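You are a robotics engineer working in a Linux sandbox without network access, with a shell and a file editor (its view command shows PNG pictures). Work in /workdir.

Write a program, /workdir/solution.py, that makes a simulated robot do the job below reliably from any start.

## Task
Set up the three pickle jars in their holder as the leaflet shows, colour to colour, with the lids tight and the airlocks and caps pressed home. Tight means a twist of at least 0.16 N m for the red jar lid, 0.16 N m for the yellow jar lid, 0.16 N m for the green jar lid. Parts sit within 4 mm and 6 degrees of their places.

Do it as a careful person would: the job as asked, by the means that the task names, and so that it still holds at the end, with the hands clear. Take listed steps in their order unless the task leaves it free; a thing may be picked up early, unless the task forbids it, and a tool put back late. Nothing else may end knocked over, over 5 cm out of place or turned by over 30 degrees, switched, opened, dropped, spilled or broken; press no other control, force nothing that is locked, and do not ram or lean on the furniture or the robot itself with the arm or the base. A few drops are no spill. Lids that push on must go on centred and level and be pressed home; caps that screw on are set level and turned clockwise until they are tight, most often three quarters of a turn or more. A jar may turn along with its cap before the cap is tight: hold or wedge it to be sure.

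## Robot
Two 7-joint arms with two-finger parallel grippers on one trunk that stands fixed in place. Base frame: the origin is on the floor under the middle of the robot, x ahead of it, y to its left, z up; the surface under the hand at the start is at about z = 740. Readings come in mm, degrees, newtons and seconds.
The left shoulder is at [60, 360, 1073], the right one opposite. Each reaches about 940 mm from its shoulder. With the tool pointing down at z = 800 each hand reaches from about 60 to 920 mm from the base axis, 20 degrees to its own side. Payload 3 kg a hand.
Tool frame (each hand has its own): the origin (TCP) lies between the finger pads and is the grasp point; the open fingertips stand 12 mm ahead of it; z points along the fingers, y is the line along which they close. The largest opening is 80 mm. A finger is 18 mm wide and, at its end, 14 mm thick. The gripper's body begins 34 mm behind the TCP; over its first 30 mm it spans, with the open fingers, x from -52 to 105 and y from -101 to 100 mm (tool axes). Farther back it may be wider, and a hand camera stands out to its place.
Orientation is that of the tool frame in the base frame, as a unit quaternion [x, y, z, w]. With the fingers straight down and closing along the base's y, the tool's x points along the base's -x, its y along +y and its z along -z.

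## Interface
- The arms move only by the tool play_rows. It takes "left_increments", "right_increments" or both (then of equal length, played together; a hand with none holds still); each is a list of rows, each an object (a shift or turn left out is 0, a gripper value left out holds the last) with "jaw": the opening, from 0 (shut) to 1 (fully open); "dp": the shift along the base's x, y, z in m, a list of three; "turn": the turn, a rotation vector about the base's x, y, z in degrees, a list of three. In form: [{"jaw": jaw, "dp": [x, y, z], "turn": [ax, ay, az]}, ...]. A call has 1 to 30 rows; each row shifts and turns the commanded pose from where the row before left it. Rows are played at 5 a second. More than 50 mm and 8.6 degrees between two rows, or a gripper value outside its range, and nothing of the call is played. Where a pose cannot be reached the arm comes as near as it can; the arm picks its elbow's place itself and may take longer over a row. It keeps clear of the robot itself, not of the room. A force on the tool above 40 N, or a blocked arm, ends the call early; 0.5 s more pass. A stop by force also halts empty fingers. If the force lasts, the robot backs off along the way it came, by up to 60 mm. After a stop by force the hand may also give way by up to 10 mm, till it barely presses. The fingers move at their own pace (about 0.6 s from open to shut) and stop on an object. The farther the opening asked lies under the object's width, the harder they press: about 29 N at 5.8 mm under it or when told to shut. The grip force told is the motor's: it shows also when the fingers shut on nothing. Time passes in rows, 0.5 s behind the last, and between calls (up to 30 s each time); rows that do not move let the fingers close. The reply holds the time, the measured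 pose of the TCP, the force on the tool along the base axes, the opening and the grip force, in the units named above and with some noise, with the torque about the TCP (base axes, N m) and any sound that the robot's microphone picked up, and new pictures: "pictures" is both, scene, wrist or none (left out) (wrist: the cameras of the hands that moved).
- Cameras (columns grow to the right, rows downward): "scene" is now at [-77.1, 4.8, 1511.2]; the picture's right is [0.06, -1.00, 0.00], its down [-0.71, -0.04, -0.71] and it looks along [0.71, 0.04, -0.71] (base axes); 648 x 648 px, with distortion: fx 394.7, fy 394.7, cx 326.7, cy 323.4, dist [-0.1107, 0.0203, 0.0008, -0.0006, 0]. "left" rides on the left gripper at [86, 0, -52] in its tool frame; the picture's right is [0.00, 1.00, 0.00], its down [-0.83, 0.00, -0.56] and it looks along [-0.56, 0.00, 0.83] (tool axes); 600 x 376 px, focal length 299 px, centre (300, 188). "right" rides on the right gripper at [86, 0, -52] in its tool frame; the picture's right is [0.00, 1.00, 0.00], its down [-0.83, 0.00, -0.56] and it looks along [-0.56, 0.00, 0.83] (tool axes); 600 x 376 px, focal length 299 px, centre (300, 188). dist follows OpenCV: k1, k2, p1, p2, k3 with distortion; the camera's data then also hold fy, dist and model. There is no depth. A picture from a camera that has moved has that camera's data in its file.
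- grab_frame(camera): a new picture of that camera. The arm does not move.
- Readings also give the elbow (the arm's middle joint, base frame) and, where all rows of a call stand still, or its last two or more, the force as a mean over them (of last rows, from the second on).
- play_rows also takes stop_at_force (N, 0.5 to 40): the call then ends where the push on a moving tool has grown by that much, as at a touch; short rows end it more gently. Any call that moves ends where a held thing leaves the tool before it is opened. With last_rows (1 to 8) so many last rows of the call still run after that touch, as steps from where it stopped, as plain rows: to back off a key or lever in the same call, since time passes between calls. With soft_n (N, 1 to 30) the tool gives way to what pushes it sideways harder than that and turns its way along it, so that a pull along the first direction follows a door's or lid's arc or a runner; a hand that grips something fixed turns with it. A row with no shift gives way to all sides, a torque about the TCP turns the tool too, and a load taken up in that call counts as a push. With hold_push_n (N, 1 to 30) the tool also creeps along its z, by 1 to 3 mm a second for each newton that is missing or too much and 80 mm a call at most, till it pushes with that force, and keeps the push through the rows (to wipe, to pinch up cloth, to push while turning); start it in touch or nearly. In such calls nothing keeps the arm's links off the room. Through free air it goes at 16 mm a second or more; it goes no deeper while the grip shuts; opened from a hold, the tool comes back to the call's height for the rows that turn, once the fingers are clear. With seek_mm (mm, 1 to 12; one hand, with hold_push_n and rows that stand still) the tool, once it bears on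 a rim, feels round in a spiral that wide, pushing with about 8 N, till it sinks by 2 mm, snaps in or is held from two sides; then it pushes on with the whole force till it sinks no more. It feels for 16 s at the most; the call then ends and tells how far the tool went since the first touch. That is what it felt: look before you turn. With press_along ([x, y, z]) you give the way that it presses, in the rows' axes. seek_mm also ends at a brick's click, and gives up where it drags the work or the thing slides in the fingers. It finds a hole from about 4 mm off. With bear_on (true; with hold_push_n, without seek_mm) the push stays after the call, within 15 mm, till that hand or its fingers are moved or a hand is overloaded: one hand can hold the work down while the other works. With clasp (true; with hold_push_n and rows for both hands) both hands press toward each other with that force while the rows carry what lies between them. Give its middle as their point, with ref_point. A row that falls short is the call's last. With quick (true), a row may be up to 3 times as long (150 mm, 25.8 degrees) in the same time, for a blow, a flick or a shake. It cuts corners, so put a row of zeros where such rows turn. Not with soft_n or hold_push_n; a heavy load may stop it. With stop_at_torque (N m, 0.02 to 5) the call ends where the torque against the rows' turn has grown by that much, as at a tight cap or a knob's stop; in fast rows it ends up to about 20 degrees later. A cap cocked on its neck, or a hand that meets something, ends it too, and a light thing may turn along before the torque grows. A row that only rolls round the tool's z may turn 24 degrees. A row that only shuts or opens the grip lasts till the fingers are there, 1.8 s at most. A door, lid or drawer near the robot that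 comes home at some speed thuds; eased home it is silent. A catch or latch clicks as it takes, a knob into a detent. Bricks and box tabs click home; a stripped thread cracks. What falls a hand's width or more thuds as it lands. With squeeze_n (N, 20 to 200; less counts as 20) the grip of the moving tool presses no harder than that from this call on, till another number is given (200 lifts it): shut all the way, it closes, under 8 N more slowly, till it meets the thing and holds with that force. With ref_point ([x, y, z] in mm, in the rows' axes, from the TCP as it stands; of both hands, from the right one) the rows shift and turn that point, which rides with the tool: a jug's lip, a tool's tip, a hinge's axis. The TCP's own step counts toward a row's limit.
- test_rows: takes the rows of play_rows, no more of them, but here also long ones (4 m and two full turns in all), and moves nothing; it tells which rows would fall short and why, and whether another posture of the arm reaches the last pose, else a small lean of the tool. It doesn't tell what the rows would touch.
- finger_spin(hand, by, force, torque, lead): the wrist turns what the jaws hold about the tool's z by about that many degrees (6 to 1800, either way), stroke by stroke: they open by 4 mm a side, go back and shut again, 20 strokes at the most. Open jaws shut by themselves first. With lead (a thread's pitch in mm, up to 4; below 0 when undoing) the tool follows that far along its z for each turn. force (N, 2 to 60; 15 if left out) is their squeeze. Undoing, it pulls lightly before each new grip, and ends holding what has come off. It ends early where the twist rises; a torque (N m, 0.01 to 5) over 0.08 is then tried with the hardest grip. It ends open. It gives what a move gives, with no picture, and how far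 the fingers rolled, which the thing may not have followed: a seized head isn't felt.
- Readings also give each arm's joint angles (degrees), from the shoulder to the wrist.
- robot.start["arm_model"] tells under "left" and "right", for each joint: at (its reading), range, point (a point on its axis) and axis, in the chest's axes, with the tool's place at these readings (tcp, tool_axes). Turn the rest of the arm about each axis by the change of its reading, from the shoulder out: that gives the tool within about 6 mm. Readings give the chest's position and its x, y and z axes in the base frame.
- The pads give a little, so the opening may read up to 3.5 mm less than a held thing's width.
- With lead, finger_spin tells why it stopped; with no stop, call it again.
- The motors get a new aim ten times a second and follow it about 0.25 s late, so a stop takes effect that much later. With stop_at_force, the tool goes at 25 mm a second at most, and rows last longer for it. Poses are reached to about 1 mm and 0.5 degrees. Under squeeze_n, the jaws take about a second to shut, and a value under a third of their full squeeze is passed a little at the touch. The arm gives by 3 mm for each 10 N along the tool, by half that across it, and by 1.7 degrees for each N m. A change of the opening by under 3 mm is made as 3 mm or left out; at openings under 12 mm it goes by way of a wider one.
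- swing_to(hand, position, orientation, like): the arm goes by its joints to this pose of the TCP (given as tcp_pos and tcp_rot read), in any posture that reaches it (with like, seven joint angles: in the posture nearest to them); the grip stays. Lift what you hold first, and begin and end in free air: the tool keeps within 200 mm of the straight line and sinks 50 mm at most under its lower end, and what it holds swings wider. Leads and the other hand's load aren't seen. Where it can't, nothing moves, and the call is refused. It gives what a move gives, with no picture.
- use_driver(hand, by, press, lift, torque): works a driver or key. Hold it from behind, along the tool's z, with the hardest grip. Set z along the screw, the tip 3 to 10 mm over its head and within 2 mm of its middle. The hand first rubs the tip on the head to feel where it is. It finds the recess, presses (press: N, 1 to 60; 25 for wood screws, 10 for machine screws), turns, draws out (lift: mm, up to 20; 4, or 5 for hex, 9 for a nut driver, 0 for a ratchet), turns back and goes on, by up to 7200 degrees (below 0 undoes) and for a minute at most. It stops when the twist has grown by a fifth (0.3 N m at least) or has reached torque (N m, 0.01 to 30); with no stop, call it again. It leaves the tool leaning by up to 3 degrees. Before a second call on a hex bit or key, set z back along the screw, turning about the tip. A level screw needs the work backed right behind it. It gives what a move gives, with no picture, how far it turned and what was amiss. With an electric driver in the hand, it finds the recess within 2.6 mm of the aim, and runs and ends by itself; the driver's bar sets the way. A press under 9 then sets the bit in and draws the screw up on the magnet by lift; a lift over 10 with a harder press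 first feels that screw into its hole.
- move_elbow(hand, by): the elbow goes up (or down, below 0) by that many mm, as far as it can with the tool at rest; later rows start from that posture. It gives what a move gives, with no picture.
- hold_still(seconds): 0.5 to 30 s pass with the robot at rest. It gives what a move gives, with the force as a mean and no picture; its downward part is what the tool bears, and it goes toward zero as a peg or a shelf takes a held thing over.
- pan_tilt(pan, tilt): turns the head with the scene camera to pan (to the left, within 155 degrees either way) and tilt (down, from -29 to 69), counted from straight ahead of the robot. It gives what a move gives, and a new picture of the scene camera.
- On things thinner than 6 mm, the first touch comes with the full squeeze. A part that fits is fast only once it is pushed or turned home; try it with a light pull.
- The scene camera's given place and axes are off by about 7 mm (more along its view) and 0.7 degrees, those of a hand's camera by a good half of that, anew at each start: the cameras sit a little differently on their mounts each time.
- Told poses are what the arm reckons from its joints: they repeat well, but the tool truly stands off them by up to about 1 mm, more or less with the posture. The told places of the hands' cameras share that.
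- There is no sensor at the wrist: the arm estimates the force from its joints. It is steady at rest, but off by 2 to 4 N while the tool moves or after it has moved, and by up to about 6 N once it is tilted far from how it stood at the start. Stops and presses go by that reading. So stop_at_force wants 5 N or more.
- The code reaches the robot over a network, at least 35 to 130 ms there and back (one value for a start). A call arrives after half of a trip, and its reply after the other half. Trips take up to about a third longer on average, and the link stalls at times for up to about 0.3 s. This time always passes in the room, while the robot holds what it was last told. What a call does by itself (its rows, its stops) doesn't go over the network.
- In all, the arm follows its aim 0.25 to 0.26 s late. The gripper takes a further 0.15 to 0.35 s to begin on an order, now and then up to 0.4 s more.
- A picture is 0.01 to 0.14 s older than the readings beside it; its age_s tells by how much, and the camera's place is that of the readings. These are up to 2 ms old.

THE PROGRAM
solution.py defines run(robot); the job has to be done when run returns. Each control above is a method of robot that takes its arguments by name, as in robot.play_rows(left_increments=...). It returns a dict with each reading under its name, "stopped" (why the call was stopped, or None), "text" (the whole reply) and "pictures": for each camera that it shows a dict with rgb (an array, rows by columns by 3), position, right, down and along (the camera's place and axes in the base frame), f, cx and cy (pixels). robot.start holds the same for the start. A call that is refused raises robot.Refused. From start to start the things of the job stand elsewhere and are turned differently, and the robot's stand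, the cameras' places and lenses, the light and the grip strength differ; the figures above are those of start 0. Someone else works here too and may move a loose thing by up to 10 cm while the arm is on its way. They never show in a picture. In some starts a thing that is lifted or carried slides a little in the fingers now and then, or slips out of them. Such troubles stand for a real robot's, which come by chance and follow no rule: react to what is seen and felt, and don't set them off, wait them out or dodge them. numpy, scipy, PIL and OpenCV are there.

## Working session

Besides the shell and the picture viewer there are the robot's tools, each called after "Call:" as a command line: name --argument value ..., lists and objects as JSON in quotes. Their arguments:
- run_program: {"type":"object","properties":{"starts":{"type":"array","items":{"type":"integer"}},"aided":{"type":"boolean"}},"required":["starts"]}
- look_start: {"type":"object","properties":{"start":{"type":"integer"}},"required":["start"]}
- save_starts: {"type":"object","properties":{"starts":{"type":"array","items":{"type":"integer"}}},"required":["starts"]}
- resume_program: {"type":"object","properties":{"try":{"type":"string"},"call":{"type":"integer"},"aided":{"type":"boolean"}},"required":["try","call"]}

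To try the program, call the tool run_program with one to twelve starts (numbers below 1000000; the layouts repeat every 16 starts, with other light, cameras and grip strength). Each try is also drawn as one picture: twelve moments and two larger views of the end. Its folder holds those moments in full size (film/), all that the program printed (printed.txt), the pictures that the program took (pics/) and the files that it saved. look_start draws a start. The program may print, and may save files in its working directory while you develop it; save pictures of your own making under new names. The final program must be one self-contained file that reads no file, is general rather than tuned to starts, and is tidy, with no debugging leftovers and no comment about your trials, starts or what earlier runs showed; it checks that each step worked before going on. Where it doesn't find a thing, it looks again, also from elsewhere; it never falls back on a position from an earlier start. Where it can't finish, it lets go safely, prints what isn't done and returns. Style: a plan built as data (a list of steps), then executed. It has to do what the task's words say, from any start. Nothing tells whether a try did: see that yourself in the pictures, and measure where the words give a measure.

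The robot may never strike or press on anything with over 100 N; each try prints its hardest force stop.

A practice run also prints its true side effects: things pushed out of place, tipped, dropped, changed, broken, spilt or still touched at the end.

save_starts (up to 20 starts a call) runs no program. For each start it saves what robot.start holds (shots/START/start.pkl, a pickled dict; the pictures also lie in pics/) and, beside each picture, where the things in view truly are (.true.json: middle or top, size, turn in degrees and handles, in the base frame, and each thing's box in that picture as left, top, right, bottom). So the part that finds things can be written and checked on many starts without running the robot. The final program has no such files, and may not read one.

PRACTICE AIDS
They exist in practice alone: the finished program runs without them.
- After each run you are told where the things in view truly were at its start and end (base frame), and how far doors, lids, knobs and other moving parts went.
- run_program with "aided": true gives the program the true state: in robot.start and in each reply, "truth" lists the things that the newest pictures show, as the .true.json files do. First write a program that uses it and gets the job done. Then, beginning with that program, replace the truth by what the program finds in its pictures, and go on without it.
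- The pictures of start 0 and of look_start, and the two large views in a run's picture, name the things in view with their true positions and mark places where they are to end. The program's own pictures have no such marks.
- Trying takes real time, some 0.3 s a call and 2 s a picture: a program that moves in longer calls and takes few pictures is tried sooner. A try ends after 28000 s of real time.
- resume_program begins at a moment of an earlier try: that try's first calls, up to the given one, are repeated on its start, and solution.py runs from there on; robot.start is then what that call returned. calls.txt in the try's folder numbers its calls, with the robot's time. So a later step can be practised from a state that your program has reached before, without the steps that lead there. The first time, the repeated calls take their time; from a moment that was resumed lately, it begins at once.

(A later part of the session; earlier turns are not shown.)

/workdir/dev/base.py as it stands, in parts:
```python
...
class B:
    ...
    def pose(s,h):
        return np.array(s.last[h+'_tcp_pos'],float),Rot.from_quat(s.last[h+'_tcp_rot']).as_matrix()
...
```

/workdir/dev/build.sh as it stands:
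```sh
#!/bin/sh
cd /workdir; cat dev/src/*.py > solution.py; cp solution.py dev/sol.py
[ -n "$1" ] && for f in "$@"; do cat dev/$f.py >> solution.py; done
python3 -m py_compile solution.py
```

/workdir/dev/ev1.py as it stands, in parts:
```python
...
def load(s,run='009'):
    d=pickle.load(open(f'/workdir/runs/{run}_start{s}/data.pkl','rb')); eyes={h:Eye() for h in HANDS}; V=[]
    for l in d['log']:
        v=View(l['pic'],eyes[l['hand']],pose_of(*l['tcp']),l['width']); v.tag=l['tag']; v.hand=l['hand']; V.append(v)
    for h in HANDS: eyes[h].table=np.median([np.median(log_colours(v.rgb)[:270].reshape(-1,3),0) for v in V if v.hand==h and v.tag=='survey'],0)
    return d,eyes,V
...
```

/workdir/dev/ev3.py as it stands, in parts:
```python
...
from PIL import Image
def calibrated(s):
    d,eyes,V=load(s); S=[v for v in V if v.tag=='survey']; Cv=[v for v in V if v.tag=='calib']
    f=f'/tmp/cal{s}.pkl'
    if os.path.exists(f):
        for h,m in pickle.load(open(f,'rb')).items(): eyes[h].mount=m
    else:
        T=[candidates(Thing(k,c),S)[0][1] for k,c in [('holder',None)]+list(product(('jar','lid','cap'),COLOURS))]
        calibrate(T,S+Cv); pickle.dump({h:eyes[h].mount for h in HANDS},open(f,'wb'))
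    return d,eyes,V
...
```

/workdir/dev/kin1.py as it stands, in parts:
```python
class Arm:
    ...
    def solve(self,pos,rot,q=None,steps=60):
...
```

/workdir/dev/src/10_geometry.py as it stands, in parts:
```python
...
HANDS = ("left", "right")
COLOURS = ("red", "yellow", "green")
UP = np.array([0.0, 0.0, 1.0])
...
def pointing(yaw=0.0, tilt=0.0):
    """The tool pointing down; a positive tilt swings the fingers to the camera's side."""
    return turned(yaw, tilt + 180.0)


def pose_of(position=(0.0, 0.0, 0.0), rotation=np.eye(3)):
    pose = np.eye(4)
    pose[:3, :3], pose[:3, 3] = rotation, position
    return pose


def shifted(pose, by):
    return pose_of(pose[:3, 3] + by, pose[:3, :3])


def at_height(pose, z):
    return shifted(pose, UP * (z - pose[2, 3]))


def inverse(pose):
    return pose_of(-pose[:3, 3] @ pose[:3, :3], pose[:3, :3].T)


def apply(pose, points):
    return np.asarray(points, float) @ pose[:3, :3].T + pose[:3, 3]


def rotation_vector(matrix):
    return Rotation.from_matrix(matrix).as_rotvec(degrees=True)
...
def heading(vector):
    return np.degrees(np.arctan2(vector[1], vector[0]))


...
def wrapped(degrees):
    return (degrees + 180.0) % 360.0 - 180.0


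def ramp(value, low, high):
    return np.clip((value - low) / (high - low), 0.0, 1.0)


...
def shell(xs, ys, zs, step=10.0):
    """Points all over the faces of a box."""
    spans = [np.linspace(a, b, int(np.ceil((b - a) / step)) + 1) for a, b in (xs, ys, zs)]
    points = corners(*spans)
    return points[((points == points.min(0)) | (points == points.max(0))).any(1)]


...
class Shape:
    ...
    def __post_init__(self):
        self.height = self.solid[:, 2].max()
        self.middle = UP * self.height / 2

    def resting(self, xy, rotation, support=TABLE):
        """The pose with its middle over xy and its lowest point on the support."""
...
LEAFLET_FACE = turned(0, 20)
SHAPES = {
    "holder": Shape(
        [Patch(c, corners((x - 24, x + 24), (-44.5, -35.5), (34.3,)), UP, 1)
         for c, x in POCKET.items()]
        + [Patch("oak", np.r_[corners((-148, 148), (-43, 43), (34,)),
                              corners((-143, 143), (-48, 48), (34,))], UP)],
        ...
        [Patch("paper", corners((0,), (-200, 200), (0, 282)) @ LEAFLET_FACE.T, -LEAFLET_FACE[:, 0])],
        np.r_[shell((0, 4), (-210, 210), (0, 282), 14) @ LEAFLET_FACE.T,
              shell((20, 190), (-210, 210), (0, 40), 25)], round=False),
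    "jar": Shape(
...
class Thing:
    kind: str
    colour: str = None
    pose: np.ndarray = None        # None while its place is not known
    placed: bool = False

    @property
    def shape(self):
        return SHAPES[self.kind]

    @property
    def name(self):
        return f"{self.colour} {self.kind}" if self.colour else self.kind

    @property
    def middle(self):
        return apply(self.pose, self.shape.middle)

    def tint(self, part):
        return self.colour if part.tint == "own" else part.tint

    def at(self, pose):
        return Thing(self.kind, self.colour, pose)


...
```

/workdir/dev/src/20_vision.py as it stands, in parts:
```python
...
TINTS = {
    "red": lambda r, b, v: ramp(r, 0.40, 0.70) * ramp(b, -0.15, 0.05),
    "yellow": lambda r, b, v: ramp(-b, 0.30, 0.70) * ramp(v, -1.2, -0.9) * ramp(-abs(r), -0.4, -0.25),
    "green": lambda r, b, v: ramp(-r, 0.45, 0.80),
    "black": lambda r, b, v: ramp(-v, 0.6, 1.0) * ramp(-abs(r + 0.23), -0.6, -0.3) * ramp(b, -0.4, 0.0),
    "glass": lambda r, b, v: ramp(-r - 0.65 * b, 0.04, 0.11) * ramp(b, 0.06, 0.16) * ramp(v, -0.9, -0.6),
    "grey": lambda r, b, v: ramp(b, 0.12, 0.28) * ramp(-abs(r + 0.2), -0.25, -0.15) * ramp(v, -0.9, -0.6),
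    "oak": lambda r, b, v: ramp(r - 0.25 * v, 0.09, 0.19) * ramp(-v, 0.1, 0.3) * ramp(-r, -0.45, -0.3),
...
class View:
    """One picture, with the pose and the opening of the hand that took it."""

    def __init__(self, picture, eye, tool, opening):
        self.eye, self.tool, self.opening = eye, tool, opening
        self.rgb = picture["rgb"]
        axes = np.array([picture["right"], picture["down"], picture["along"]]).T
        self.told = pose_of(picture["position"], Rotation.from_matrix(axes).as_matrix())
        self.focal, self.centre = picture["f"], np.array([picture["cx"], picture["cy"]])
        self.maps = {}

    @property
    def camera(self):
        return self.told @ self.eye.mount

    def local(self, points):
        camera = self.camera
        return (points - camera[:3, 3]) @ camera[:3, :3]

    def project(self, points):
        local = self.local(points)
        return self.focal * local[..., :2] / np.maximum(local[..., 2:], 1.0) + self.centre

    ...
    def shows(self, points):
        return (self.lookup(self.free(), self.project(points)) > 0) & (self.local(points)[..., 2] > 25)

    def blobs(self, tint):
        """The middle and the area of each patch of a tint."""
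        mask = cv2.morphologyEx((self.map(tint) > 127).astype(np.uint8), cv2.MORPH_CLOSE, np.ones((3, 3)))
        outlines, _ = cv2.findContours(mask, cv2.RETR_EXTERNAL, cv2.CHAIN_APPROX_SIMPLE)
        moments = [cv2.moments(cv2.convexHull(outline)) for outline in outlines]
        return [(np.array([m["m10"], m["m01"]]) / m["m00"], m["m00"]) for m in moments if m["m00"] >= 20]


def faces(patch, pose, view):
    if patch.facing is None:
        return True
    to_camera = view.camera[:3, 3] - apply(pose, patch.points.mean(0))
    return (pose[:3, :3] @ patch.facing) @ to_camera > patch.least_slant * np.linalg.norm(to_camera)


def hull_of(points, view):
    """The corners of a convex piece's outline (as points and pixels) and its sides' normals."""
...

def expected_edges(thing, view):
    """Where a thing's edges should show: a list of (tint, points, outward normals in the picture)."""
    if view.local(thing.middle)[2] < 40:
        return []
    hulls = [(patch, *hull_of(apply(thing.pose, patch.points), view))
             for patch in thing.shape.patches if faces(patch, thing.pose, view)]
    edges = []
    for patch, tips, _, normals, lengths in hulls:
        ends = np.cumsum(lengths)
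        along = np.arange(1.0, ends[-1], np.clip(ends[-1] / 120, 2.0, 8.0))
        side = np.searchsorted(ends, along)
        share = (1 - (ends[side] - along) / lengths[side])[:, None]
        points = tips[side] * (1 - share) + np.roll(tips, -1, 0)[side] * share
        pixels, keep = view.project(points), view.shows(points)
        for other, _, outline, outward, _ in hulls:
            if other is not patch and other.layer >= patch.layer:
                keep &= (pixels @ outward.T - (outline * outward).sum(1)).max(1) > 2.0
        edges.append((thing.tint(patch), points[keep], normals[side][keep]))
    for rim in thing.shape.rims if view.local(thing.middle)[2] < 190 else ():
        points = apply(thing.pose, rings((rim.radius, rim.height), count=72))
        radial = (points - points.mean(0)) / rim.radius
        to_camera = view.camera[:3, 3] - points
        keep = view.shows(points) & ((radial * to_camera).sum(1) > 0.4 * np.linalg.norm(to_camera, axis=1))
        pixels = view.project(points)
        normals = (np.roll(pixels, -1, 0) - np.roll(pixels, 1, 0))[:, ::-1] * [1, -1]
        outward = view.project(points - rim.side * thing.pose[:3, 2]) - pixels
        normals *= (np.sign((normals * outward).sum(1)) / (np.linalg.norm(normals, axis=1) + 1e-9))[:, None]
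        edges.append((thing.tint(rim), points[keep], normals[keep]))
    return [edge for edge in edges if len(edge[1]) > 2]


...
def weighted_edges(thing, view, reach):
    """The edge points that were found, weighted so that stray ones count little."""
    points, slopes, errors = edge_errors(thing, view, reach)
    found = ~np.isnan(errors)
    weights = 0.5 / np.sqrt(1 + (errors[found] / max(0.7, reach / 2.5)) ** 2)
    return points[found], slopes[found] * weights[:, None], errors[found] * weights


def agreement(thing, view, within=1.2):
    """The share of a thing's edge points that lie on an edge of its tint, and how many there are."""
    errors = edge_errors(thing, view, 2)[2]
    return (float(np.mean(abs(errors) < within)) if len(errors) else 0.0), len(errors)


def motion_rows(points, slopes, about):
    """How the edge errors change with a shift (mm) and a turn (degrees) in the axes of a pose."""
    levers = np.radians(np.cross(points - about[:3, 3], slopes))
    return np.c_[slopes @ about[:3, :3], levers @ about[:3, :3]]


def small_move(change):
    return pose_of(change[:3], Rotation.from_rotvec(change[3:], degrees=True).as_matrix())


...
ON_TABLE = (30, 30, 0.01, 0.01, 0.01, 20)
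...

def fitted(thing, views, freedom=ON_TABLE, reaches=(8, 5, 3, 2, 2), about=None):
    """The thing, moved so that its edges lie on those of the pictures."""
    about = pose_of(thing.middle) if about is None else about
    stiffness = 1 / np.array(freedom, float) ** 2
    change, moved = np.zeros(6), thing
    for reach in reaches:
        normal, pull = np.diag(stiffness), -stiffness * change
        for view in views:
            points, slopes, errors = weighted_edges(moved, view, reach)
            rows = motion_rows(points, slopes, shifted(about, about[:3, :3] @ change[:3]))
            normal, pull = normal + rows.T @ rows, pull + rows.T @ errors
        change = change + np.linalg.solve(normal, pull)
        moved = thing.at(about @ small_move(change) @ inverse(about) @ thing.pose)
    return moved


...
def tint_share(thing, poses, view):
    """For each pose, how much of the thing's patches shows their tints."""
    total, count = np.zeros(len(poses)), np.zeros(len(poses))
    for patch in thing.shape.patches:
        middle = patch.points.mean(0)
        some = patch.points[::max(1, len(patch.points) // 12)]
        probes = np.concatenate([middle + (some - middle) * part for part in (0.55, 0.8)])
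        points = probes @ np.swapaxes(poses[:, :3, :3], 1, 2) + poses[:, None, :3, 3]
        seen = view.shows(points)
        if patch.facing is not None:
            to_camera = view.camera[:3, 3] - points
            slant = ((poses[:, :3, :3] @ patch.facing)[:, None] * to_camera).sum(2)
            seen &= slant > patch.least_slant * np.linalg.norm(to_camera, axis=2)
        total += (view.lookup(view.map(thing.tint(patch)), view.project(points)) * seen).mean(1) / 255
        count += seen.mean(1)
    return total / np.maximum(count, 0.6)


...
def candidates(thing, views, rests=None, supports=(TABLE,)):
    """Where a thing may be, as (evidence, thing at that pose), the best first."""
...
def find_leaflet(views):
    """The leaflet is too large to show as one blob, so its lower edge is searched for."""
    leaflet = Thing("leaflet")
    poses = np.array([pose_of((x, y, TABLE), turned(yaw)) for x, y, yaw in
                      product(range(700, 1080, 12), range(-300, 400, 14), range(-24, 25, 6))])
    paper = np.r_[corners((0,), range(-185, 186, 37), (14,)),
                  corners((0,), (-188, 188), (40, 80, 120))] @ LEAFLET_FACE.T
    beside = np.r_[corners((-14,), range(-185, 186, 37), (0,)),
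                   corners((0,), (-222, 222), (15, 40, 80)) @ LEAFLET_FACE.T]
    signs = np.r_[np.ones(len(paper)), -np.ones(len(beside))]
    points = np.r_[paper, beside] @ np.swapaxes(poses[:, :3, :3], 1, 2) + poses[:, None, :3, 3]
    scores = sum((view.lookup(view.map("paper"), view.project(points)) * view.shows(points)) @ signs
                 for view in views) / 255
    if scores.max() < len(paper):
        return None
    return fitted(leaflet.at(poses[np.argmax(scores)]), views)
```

```bash
cd /workdir; python3 - <<'E'
import re
p='dev/src/20_vision.py'; s=open(p).read()
s=s.replace('''    """One picture, with the pose and the opening of the hand that took it."""

    def __init__(self, picture, eye, tool, opening):
        self.eye, self.tool, self.opening = eye, tool, opening
''','''    """One picture, with the hand that took it and the things that may hide others in it."""

    def __init__(self, picture, eye, tool, opening, things=()):
        self.eye, self.tool, self.opening, self.things = eye, tool, opening, things
''')
s=s.replace('''    def blobs(self, tint):''','''    def unhidden(self, points, thing):
        """Which of a thing's points no other thing stands in front of."""
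        pixels, keep = self.project(points), self.shows(points)
        for other in self.things if keep.any() else ():
            if other.pose is not None and other.key != thing.key:
                solid = other.points
                higher = solid[(solid[:, 2] > points[:, 2].mean() + 2) & (self.local(solid)[:, 2] > 20)]
                if len(higher) > 2:
                    keep &= outside(pixels, hull_of(higher, self), 2.0)
        return keep

    def blobs(self, tint):''')
s=s.replace('''def expected_edges(thing, view):''','''def outside(pixels, hull, margin):
    _, outline, outward, _ = hull
    return (pixels @ outward.T - (outline * outward).sum(1)).max(1) > margin


def expected_edges(thing, view):''')
s=s.replace('''    hulls = [(patch, *hull_of(apply(thing.pose, patch.points), view))
             for patch in thing.shape.patches if faces(patch, thing.pose, view)]
    edges = []
    for patch, tips, _, normals, lengths in hulls:''','''    hulls = [(patch, hull_of(apply(thing.pose, patch.points), view))
             for patch in thing.shape.patches if faces(patch, thing.pose, view)]
    edges = []
    for patch, (tips, _, normals, lengths) in hulls:''')
s=s.replace('''        pixels, keep = view.project(points), view.shows(points)
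        for other, _, outline, outward, _ in hulls:
            if other is not patch and other.layer >= patch.layer:
                keep &= (pixels @ outward.T - (outline * outward).sum(1)).max(1) > 2.0
''','''        pixels, keep = view.project(points), view.unhidden(points, thing)
        for other, hull in hulls:
            if other is not patch and other.layer >= patch.layer:
                keep &= outside(pixels, hull, 1.2)
''')
s=s.replace('''        keep = view.shows(points) & ((radial * to_camera).sum(1) > 0.4 * np.linalg.norm(to_camera, axis=1))
''','''        keep = (radial * to_camera).sum(1) > 0.4 * np.linalg.norm(to_camera, axis=1)
        keep &= view.unhidden(points, thing)
''')
a=s.index('def fitted(thing'); b=s.index('def calibrate')
s=s[:a]+'''def best_move(things, views, freedom, about, reaches=(8, 5, 3, 2, 2)):
    """The move of the things as one body that lays their edges on those of the pictures."""
    stiffness = 1 / np.array(freedom, float) ** 2
    change, move = np.zeros(6), np.eye(4)
    for reach in reaches:
        normal, pull = np.diag(stiffness), -stiffness * change
        for thing, view in product(things, views):
            points, slopes, errors = weighted_edges(thing.at(move @ thing.pose), view, reach)
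            rows = motion_rows(points, slopes, shifted(about, about[:3, :3] @ change[:3]))
            normal, pull = normal + rows.T @ rows, pull + rows.T @ errors
        change = change + np.linalg.solve(normal, pull)
        move = about @ small_move(change) @ inverse(about)
    return move


def fitted(thing, views, freedom=ON_TABLE, reaches=(8, 5, 3, 2, 2), about=None):
    about = pose_of(thing.middle) if about is None else about
    return thing.at(best_move([thing], views, freedom, about, reaches) @ thing.pose)


'''+s[b:]
open(p,'w').write(s)
p='dev/src/10_geometry.py'; s=open(p).read()
s=s.replace('''    @property
    def middle(self):
        return apply(self.pose, self.shape.middle)
''','''    @property
    def key(self):
        return self.kind, self.colour

    @property
    def middle(self):
        return apply(self.pose, self.shape.middle)

    @property
    def points(self):
        return apply(self.pose, self.shape.solid)
''')
open(p,'w').write(s)
E
dev/build.sh; cat > dev/ev5.py <<'E'
from ev3 import *
import sol
def world(s):
    d,eyes,V=calibrated(s); S=[v for v in V if v.tag=='survey']; f=f'/tmp/world{s}.pkl'
    if os.path.exists(f): T=[Thing(*x) for x in pickle.load(open(f,'rb'))]
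    else:
        T=[candidates(Thing(k,c),S)[0][1] for k,c in [('holder',None),('rack',None)]+list(product(('jar','lid','cap','airlock'),COLOURS))]
        T+=[Thing('weight',c,t.pose) for c,(e,t) in zip(COLOURS,candidates(Thing('weight'),S))]+[find_leaflet(S)]
        for v in V: v.things=T
        T=[fitted(t,V) for t in T]; pickle.dump([(t.kind,t.colour,t.pose) for t in T],open(f,'wb'))
    for v in V: v.things=T
    return d,eyes,V,T
def stats(W,kind):
    out={}
    for d,eyes,V,T in W:
        for t in T:
            if t.kind!=kind: continue
            for v in V:
                if not v.shows(t.middle): continue
                f=fitted(t,[v],reaches=(3,2)); a,n=agreement(f,v)
                if n>=20: out.setdefault(('near' if v.local(t.middle)[2]<300 else 'far'),[]).append((a,np.linalg.norm(f.middle-t.middle)))
    return {k:(len(x),np.percentile(np.array(x)[:,0],[2,10,50]).round(2).tolist(),np.percentile(np.array(x)[:,1],[50,95]).round(1).tolist()) for k,x in out.items()}
if __name__=='__main__':
    W=[world(s) for s in (0,3,4,5,10,15)]
    for k in SHAPES: print(k,stats(W,k))
    for lo,hi in ((.08,.2),(.05,.17),(.03,.15),(.06,.26)):
        sol.TINTS['grey']=lambda r,b,v: ramp(b,lo,hi)*ramp(-abs(r+0.17),-0.28,-0.18)*ramp(v,-0.9,-0.6)
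        for w in W:
            for v in w[2]: v.maps.pop('grey',None)
        print(lo,hi,stats(W,'airlock'))
    for d,e,V,T in W: print([(t.kind,t.pose[:3,3].round(0).tolist(),round(heading(t.pose[:3,0]))) for t in T if t.kind in('leaflet','rack')],[(t['centre'],t['yaw']) for t in d['truth'] if 'leaflet' in t['name'] or 'rack' in t['name']])
E
time python3 dev/ev5.py
```

```text
holder {'far': (111, [0.37, 0.59, 0.71], [0.5, 1.5]), 'near': (37, [0.09, 0.66, 0.77], [0.5, 1.6])}
rack {'far': (90, [0.94, 0.96, 0.98], [0.6, 1.6]), 'near': (19, [0.93, 0.93, 0.95], [0.4, 0.9])}
leaflet {'far': (21, [0.5, 0.53, 0.62], [1.9, 6.2]), 'near': (25, [0.44, 0.51, 0.65], [2.5, 6.8])}
jar {'far': (123, [0.17, 0.53, 0.9], [0.7, 2.1]), 'near': (80, [0.57, 0.84, 0.97], [0.4, 1.1])}
weight {'far': (204, [0.49, 0.62, 0.78], [1.1, 2.7]), 'near': (85, [0.5, 0.58, 0.71], [0.6, 2.2])}
lid {'far': (199, [0.58, 0.79, 0.95], [0.7, 2.0]), 'near': (76, [0.74, 0.81, 0.94], [0.5, 1.5])}
airlock {'far': (218, [0.31, 0.47, 0.71], [0.9, 3.7]), 'near': (102, [0.45, 0.58, 0.72], [0.5, 1.3])}
cap {'far': (206, [0.51, 0.81, 0.98], [0.6, 1.9]), 'near': (78, [0.65, 0.76, 0.94], [0.3, 1.0])}
0.08 0.2 {'far': (218, [0.44, 0.6, 0.84], [0.7, 3.1]), 'near': (102, [0.62, 0.73, 0.85], [0.5, 1.2])}
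0.05 0.17 {'far': (216, [0.43, 0.62, 0.87], [0.7, 2.8]), 'near': (102, [0.73, 0.8, 0.88], [0.5, 1.1])}
0.03 0.15 {'far': (217, [0.4, 0.62, 0.88], [0.7, 3.1]), 'near': (102, [0.71, 0.8, 0.89], [0.5, 1.2])}
0.06 0.26 {'far': (217, [0.42, 0.59, 0.83], [0.8, 3.0]), 'near': (102, [0.61, 0.71, 0.83], [0.6, 1.2])}
[('rack', [788.0, -230.0, 740.0], 90), ('leaflet', [855.0, 72.0, 740.0], -1)] [([948.0, 79.0, 873.0], -91.0), ([790.0, -230.0, 749.0], -90.0)]
[('rack', [789.0, -231.0, 740.0], 90), ('leaflet', [881.0, 12.0, 740.0], 2)] [([790.0, -230.0, 749.0], -90.0), ([973.0, 29.0, 873.0], -87.0)]
[('rack', [740.0, -180.0, 740.0], 90), ('leaflet', [826.0, 64.0, 740.0], 0)] []
[('rack', [790.0, -231.0, 740.0], 90), ('leaflet', [877.0, 141.0, 740.0], -1)] []
[('rack', [738.0, -281.0, 740.0], 90), ('leaflet', [804.0, 68.0, 740.0], 2)] []
[('rack', [840.0, -181.0, 740.0], 90), ('leaflet', [935.0, 143.0, 740.0], 2)] []
real	2m13.531s
user	2m14.049s
sys	0m1.692s
```

```bash
cd /workdir; python3 - <<'E'
p='dev/src/20_vision.py'; s=open(p).read()
s=s.replace('''"grey": lambda r, b, v: ramp(b, 0.12, 0.28) * ramp(-abs(r + 0.2), -0.25, -0.15) * ramp(v, -0.9, -0.6),''','''"grey": lambda r, b, v: ramp(b, 0.05, 0.17) * ramp(-abs(r + 0.17), -0.28, -0.18) * ramp(v, -0.9, -0.6),''')
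a=s.index("    def unhidden"); b=s.index("    def blobs")
s=s[:a]+'''    def unhidden(self, points, thing):
        """Which of a thing's points no other thing stands in front of."""
        pixels, keep = self.project(points), self.shows(points)
        others = [other for other in self.things if other.pose is not None and other.key != thing.key]
        if not others or not keep.any():
            return keep
        ray = thing.middle - self.camera[:3, 3]
        beside = np.cross([other.middle - thing.middle for other in others], ray / np.linalg.norm(ray))
        for other, distance in zip(others, np.linalg.norm(beside, axis=1)):
            if distance < other.shape.radius + thing.shape.radius:
                solid = other.points
                higher = solid[(solid[:, 2] > points[:, 2].mean() + 2) & (self.local(solid)[:, 2] > 20)]
                if len(higher) > 2:
                    keep &= outside(pixels, hull_of(higher, self), 2.0)
        return keep

'''+s[b:]
open(p,'w').write(s)
p='dev/src/10_geometry.py'; s=open(p).read()
s=s.replace('''        self.middle = UP * self.height / 2
''','''        self.middle = UP * self.height / 2
        self.radius = np.linalg.norm(self.solid - self.middle, axis=1).max()
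''')
s=s.replace('''shell((0, 4), (-210, 210), (0, 282), 14) @ LEAFLET_FACE.T,
              shell((20, 190), (-210, 210), (0, 40), 25)]''','''shell((-3, -3), (-218, 218), (0, 282)) @ LEAFLET_FACE.T,
              shell((20, 190), (-218, 218), (40, 40), 20)]''')
open(p,'w').write(s)
E
python3 - <<'E'
import pickle,glob
d=pickle.load(open('/workdir/shots/0/start.pkl','rb')); print(d.keys()); print(d['arm_model']['left'])
E
cat runs/008_start7/printed.txt | cut -c1-330 | tail -40; ls runs/008_start7 runs/008_start7/pics
```

```text
dict_keys(['stopped', 'text', 't', 'left_tcp_pos', 'left_tcp_rot', 'left_ft_force', 'left_torque', 'left_width', 'left_gripper_force', 'left_joint angles', 'left_elbow', 'right_tcp_pos', 'right_tcp_rot', 'right_ft_force', 'right_torque', 'right_width', 'right_gripper_force', 'right_joint angles', 'right_elbow', 'chest position', 'chest axes', 'head pan, tilt', 'pictures', 'arm_model'])
{'at': [7.91, -18.69, 7.21, 148.34, 2.98, 50.32, 12.88], 'range': [[-164.0, 164.0], [-99.0, 99.0], [-164.0, 164.0], [6.0, 174.0], [-164.0, 164.0], [-33.0, 179.0], [-209.0, 119.0]], 'point': [[60.0, 360.0, 0.0], [60.0, 360.0, 0.0], [-40.3, 373.9, 299.3], [35.0, 353.0, 325.6], [373.4, 271.6, 143.4], [373.4, 271.6, 143.4], [459.1, 252.1, 36.3]], 'axis': [[0.0, 0.0, -1.0], [0.1376, 0.9905, 0.0], [0.3175, -0.0441, -0.9472], [0.2542, 0.9663, 0.0402], [-0.7498, 0.1706, 0.6393], [0.222, 0.975, 0.0002], [0.0009, -0.0004, 1.0]], 'slides': [False, False, False, False, False, False, False], 'tcp': [459.0, 252.2, -63.7], 'tool_axes': [[-1.0, -0.0009, 0.001], [-0.0009, 1.0, 0.0004], [-0.0009, 0.0004, -1.0]]}
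   press [637.9, 46.4, 921.8] w 31.6 g 30.1 F [2.3, 3.0, 0.6] T [-0.21, 0.0, 0.2] | None | []
  TRUTH  [([639.0, 47.0, 909.0], -160.0, 0, [864.0, 954.0])]
   press [637.8, 46.4, 921.7] w 31.6 g 29.6 F [1.9, 2.8, 4.7] T [-0.21, 0.0, 0.2] | None | []
  TRUTH  [([639.0, 47.0, 909.0], -160.0, 0, [864.0, 954.0])]
   press [637.9, 46.7, 921.6] w 31.6 g 30.0 F [1.9, 2.4, 10.4] T [-0.24, 0.01, 0.2] | None | []
  TRUTH  [([639.0, 47.0, 909.0], -160.0, 0, [863.0, 954.0])]
   press [638.0, 46.5, 921.4] w 31.6 g 30.3 F [1.3, 3.4, 15.8] T [-0.23, -0.04, 0.13] | None | []
   jaw [637.7, 46.4, 921.8] w 59.5 g 0.0 F [1.3, 1.9, -1.1] T [-0.22, -0.03, 0.15] | None | []
move right [608.9  35.9 967.5] err [-0.2 -0.8 -9.7] 0.78 None F [2.9, 2.9, -0.8] t 137.9
  TRUTH in [([639.0, 47.0, 909.0], -160.0, 0, [864.0, 954.0])]
move right [ 608.9   35.9 1077.5] err [-0.2  0.7 -0.4] 0.1 None F [2.2, 1.3, -0.4] t 139.1
swing [  7. -15.  -0. 156.  -0.  40.   7.] [0.] [7.2, -15.3, -0.3, 155.6, -0.2, 39.7, 7.1] [ 0.2  0.3 -0.2] 142.3
move right [ 450 -313  754] err [ 0.4  0.1 -0.4] 0.16 None F [0.4, 0.7, -0.1] t 143.9
   jaw [449.9, -313.2, 754.2] w 37.2 g 29.7 F [1.1, 0.7, -0.5] T [-0.21, 0.14, -0.07] | None | []
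move right [ 450 -313  990] err [-0.3 -0.7  0.3] 0.23 stopped in row 10 (right hand): the held thing left the tool; the commanded pose is now the measured one F [1.0, 0.8, 0.5] t 148.3
move right [640  47 990] err [ 0.  -0.6  0.9] 0.14 None F [1.2, -0.5, 1.1] t 152.3
move right [640  47 972] err [0.4 0.9 0.2] 0.14 None F [1.6, -1.6, 1.8] t 153.0
  TRUTH over [([499.0, -314.0, 746.0], -95.0, 180, [740.0, 753.0])]
   press [640.2, 47.6, 969.5] w 0.0 g 22.5 F [0.5, -0.4, 0.4] T [0.17, 0.07, 0.05] | None | []
   press [640.1, 47.7, 966.4] w 0.0 g 22.3 F [2.0, 0.3, 0.1] T [0.05, 0.15, 0.1] | None | []
   press [640.2, 47.9, 966.2] w 0.0 g 22.0 F [1.7, -0.1, 3.2] T [0.04, 0.09, 0.08] | None | []
   press [640.8, 48.1, 966.0] w 0.0 g 21.6 F [0.4, 0.2, 8.2] T [0.01, 0.13, 0.14] | None | []
   press [640.5, 47.9, 965.9] w 0.0 g 22.2 F [1.4, 0.0, 11.4] T [-0.02, 0.23, 0.09] | None | []
  TRUTH  [([499.0, -314.0, 746.0], -95.0, 180, [740.0, 753.0])]
   press [641.0, 48.0, 965.9] w 0.0 g 22.2 F [-0.2, -0.7, 16.7] T [-0.17, 0.17, 0.12] | None | []
  TRUTH  [([499.0, -314.0, 746.0], -95.0, 180, [740.0, 753.0])]
   press [641.0, 48.2, 965.8] w 0.0 g 21.9 F [-0.5, -1.1, 19.8] T [-0.18, 0.18, 0.12] | None | []
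  TRUTH  [([499.0, -314.0, 746.0], -95.0, 180, [740.0, 753.0])]
   press [640.9, 48.3, 964.9] w 0.0 g 22.0 F [-1.7, -2.3, 21.3] T [-0.05, 0.2, 0.06] | None | ['heard: snap']
  TRUTH  [([499.0, -314.0, 746.0], -95.0, 180, [740.0, 753.0])]
   press [641.0, 48.4, 964.9] w 0.0 g 21.8 F [-2.3, -2.6, 26.0] T [-0.1, 0.24, 0.05] | None | []
  TRUTH  [([499.0, -314.0, 746.0], -95.0, 180, [740.0, 753.0])]
   press [641.1, 48.5, 964.9] w 0.0 g 21.8 F [-3.2, -3.1, 29.4] T [-0.14, 0.25, 0.05] | None | []
  TRUTH  [([499.0, -314.0, 746.0], -95.0, 180, [740.0, 753.0])]
   press [641.3, 48.7, 964.9] w 0.0 g 21.7 F [-4.5, -4.2, 34.4] T [-0.2, 0.31, 0.04] | None | []
  TRUTH  [([499.0, -314.0, 746.0], -95.0, 180, [740.0, 753.0])]
   jaw [642.5, 48.4, 965.1] w 60.1 g 0.0 F [1.8, 1.9, 1.6] T [-0.31, 0.2, 0.12] | None | []
move right [ 640   47 1000] err [ -2.3  -1.6 -21.2] 0.5 None F [0.4, 1.3, 0.6] t 169.5
  TRUTH  [([499.0, -314.0, 746.0], -95.0, 180, [740.0, 753.0])]
  TRUTH  [([640.0, 47.0, 908.0], -160.0, 0, [863.0, 953.0])]
runs/008_start7:
calls.txt
film
film.png
pics
printed.txt
solution.py

runs/008_start7/pics:
085_right.json
085_right.png
087_right.json
087_right.png
089_right.json
089_right.png
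091_right.json
091_right.png
094_right.json
094_right.png
096_right.json
096_right.png
098_right.json
098_right.png
099_scene.json
099_scene.png
104_scene.json
104_scene.png
107_scene.json
107_scene.png
109_scene.json
109_scene.png
111_scene.json
111_scene.png
113_right.json
113_right.png
115_right.json
115_right.png
117_right.json
117_right.png
118_scene.json
118_scene.png
122_right.json
122_right.png
125_right.json
125_right.png
129_right.json
129_right.png
130_scene.json
130_scene.png
136_scene.json
136_scene.png
138_scene.json
138_scene.png
140_scene.json
140_scene.png
142_scene.json
142_scene.png
144_scene.json
144_scene.png
146_scene.json
146_scene.png
148_scene.json
148_scene.png
149_right.json
149_right.png
151_right.json
151_right.png
153_right.json
153_right.png
154_scene.json
154_scene.png
155_scene.json
155_scene.png
```

```bash
cd /workdir; cat > dev/src/30_reach.py <<'E'


# ---------------------------------------------------------------- reach and room

class Arm:
    """An arm's chain of joints, to tell beforehand how it would take a pose."""

    LONGEST = 719.4                # from the shoulder to the wrist
    WRIST = (88.0, 207.0)          # from the wrist to the TCP: across the tool and along it

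    def __init__(self, start, hand):
        model, chest = start["arm_model"][hand], np.array(start["chest axes"], float)
        self.at = np.radians(model["at"])
        self.low, self.high = np.radians(model["range"]).T
        self.points = np.array(model["point"]) @ chest + start["chest position"]
        self.axes = np.array(model["axis"]) @ chest
        self.axes /= np.linalg.norm(self.axes, axis=1)[:, None]
        self.crosses = np.array([np.cross(np.eye(3), axis) for axis in self.axes])
        self.tool = pose_of(np.array(model["tcp"]) @ chest + start["chest position"],
                            Rotation.from_matrix((np.array(model["tool_axes"]) @ chest).T).as_matrix())
        self.shoulder = self.points[0]

    def chain(self, angles):
        """For rows of joint angles: the tool's poses, and the joints' points and axes."""
        turn, shift = np.tile(np.eye(3), (len(angles), 1, 1)), np.zeros((len(angles), 3))
        points, axes = [], []
        for point, axis, cross, by in zip(self.points, self.axes, self.crosses, (angles - self.at).T):
            points.append(turn @ point + shift)
            axes.append(turn @ axis)
            by = by[:, None, None]
            turn = turn @ (np.eye(3) + np.sin(by) * cross + (1 - np.cos(by)) * (cross @ cross))
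            shift = points[-1] - turn @ point
        poses = np.tile(np.eye(4), (len(angles), 1, 1))
        poses[:, :3, :3], poses[:, :3, 3] = turn, shift
        return poses @ self.tool, np.stack(points, 1), np.stack(axes, 1)

    def solve(self, poses, steps=40):
        """Joint angles with the elbow up for these poses, and by how many mm each is missed."""
        angles = np.tile(np.radians([0.0, 20, 0, 90, 0, 60, 0]), (len(poses), 1))
        away = poses[:, :3, 3] - self.shoulder
        angles[:, 0] = np.sign(self.axes[0, 2]) * np.arctan2(away[:, 1], away[:, 0])
        tools, _, axes = self.chain(angles)
        roll = np.swapaxes(tools[:, :3, :3], 1, 2) @ poses[:, :3, :3]
        angles[:, 6] = (np.arctan2(roll[:, 1, 0] - roll[:, 0, 1], roll[:, 0, 0] + roll[:, 1, 1])
                        * np.sign((axes[:, 6] * tools[:, :3, 2]).sum(1)))
        low, high = self.low.copy(), self.high.copy()
        low[3], low[6], high[6] = np.radians(28), -np.inf, np.inf
        for step in range(steps):
            tools, points, axes = self.chain(angles)
            turns = Rotation.from_matrix(poses[:, :3, :3] @ np.swapaxes(tools[:, :3, :3], 1, 2))
            errors = np.c_[(poses - tools)[:, :3, 3] / 300, turns.as_rotvec()]
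            effects = np.concatenate([np.cross(axes, tools[:, None, :3, 3] - points) / 300, axes], 2)
            jacobians = np.swapaxes(effects, 1, 2)
            inward = np.maximum(low + 0.35 - angles, 0) - np.maximum(angles - high + 0.35, 0)
            wish = 0.6 * inward * [1, 1, 1, 0, 1, 1, 0] - angles * [0, 0, 0.15, 0, 0.02, 0, 0]
            wish = wish[..., None] * (step < steps - 8)
            change = (wish + effects @ np.linalg.solve(jacobians @ effects + 2e-4 * np.eye(6),
                                                       errors[..., None] - jacobians @ wish))[..., 0]
            change *= 0.3 / np.maximum(abs(change).max(1, keepdims=True), 0.3)
            angles = np.clip(angles + change, low, high)
        middle = (self.low[6] + self.high[6]) / 2
        angles[:, 6] = middle + np.radians(wrapped(np.degrees(angles[:, 6] - middle)))
        return angles, 300 * np.linalg.norm(errors, axis=1)

    def leeway(self, angles):
        """How many degrees the joints are from their nearest limit."""
        return np.degrees(np.minimum(angles - self.low, self.high - angles).min(-1))

    def stretch(self, poses):
        """The least distance from the shoulder to the wrist that these poses need."""
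        axis = poses[..., :3, 2]
        flange = poses[..., :3, 3] - self.WRIST[1] * axis - self.shoulder
        across = np.linalg.norm(np.cross(flange, axis), axis=-1)
        return np.hypot(across - self.WRIST[0], (flange * axis).sum(-1))

    def drawn_in(self, pose, stretch=705.0):
        """The pose, brought nearer to the shoulder as far as it takes to reach it."""
        inward = (self.shoulder - pose[:3, 3]) * [1, 1, 0]
        poses = shifted(pose, np.linspace(0, 0.5, 150)[:, None] * inward)
        return poses[np.argmax(self.stretch(poses) <= stretch)]

    def limbs(self, angles):
        """The middles of balls that hold the forearm and the wrist."""
        _, points, axes = self.chain(angles)
        elbow, wrist, flange, hinge = points[:, 3], points[:, 4], points[:, 6], axes[:, 5]
        balls = [flange, (flange + wrist) / 2]
        for share, side in product(np.linspace(0, 0.75, 6), (0, 70)):
            balls.append(wrist + share * (elbow - wrist) + side * hinge)
        return np.stack(balls, 1)
E
python3 - <<'E'
p='/workdir/dev/src/10_geometry.py'; s=open(p).read()
s=s.replace('''def shifted(pose, by):
    return pose_of(pose[:3, 3] + by, pose[:3, :3])
''','''def shifted(pose, by):
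    """Poses moved by vectors; either may be a stack."""
    by = np.asarray(by, float)
    change = np.zeros(by.shape[:-1] + (4, 4))
    change[..., :3, 3] = by
    return pose + change
''')
s=s.replace('''def apply(pose, points):
    return np.asarray(points, float) @ pose[:3, :3].T + pose[:3, 3]
''','''def apply(pose, points):
    """Points given in a pose's frame, in the frame outside; the pose may be a stack."""
    origin = pose[..., :3, 3] if pose.ndim == 2 else pose[..., None, :3, 3]
    return np.asarray(points, float) @ np.swapaxes(pose[..., :3, :3], -1, -2) + origin
''')
open(p,'w').write(s)
p='/workdir/dev/src/20_vision.py'; s=open(p).read()
s=s.replace("points = probes @ np.swapaxes(poses[:, :3, :3], 1, 2) + poses[:, None, :3, 3]","points = apply(poses, probes)")
s=s.replace("points = np.r_[paper, beside] @ np.swapaxes(poses[:, :3, :3], 1, 2) + poses[:, None, :3, 3]","points = apply(poses, np.r_[paper, beside])")
open(p,'w').write(s)
E
dev/build.sh; cat > dev/ev6.py <<'E'
from sol import *
import pickle,json,time
from PIL import Image
ims=[]
for s in (3,8,14):
    d=pickle.load(open(f'/workdir/shots/{s}/start.pkl','rb')); P=d['pictures']['scene']; im=P['rgb'].copy()
    R=np.array([P['right'],P['down'],P['along']]); K=np.array([[P['f'],0,P['cx']],[0,P['fy'],P['cy']],[0,0,1]])
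    im=cv2.undistort(im,K,np.array(P['dist']))
    for h in HANDS:
        A=Arm(d,h); B=A.limbs(A.at[None])[0]
        for k,b in enumerate(B):
            l=R@(b-P['position']); px=K@l/l[2]; cv2.circle(im,(int(px[0]),int(px[1])),int(55*P['f']/l[2]),(255,0,0) if k%2==0 or k<2 else (0,0,255),1)
    ims.append(im[:400])
Image.fromarray(np.vstack(ims)).save('/tmp/o.png')
t=time.time(); A.solve(np.array([pose_of((600,-300,800),pointing(y,t)) for y in range(0,360,15) for t in range(-50,51,5)])); print(time.time()-t)
E
python3 dev/ev6.py
```

```text
0.09227824211120605
```

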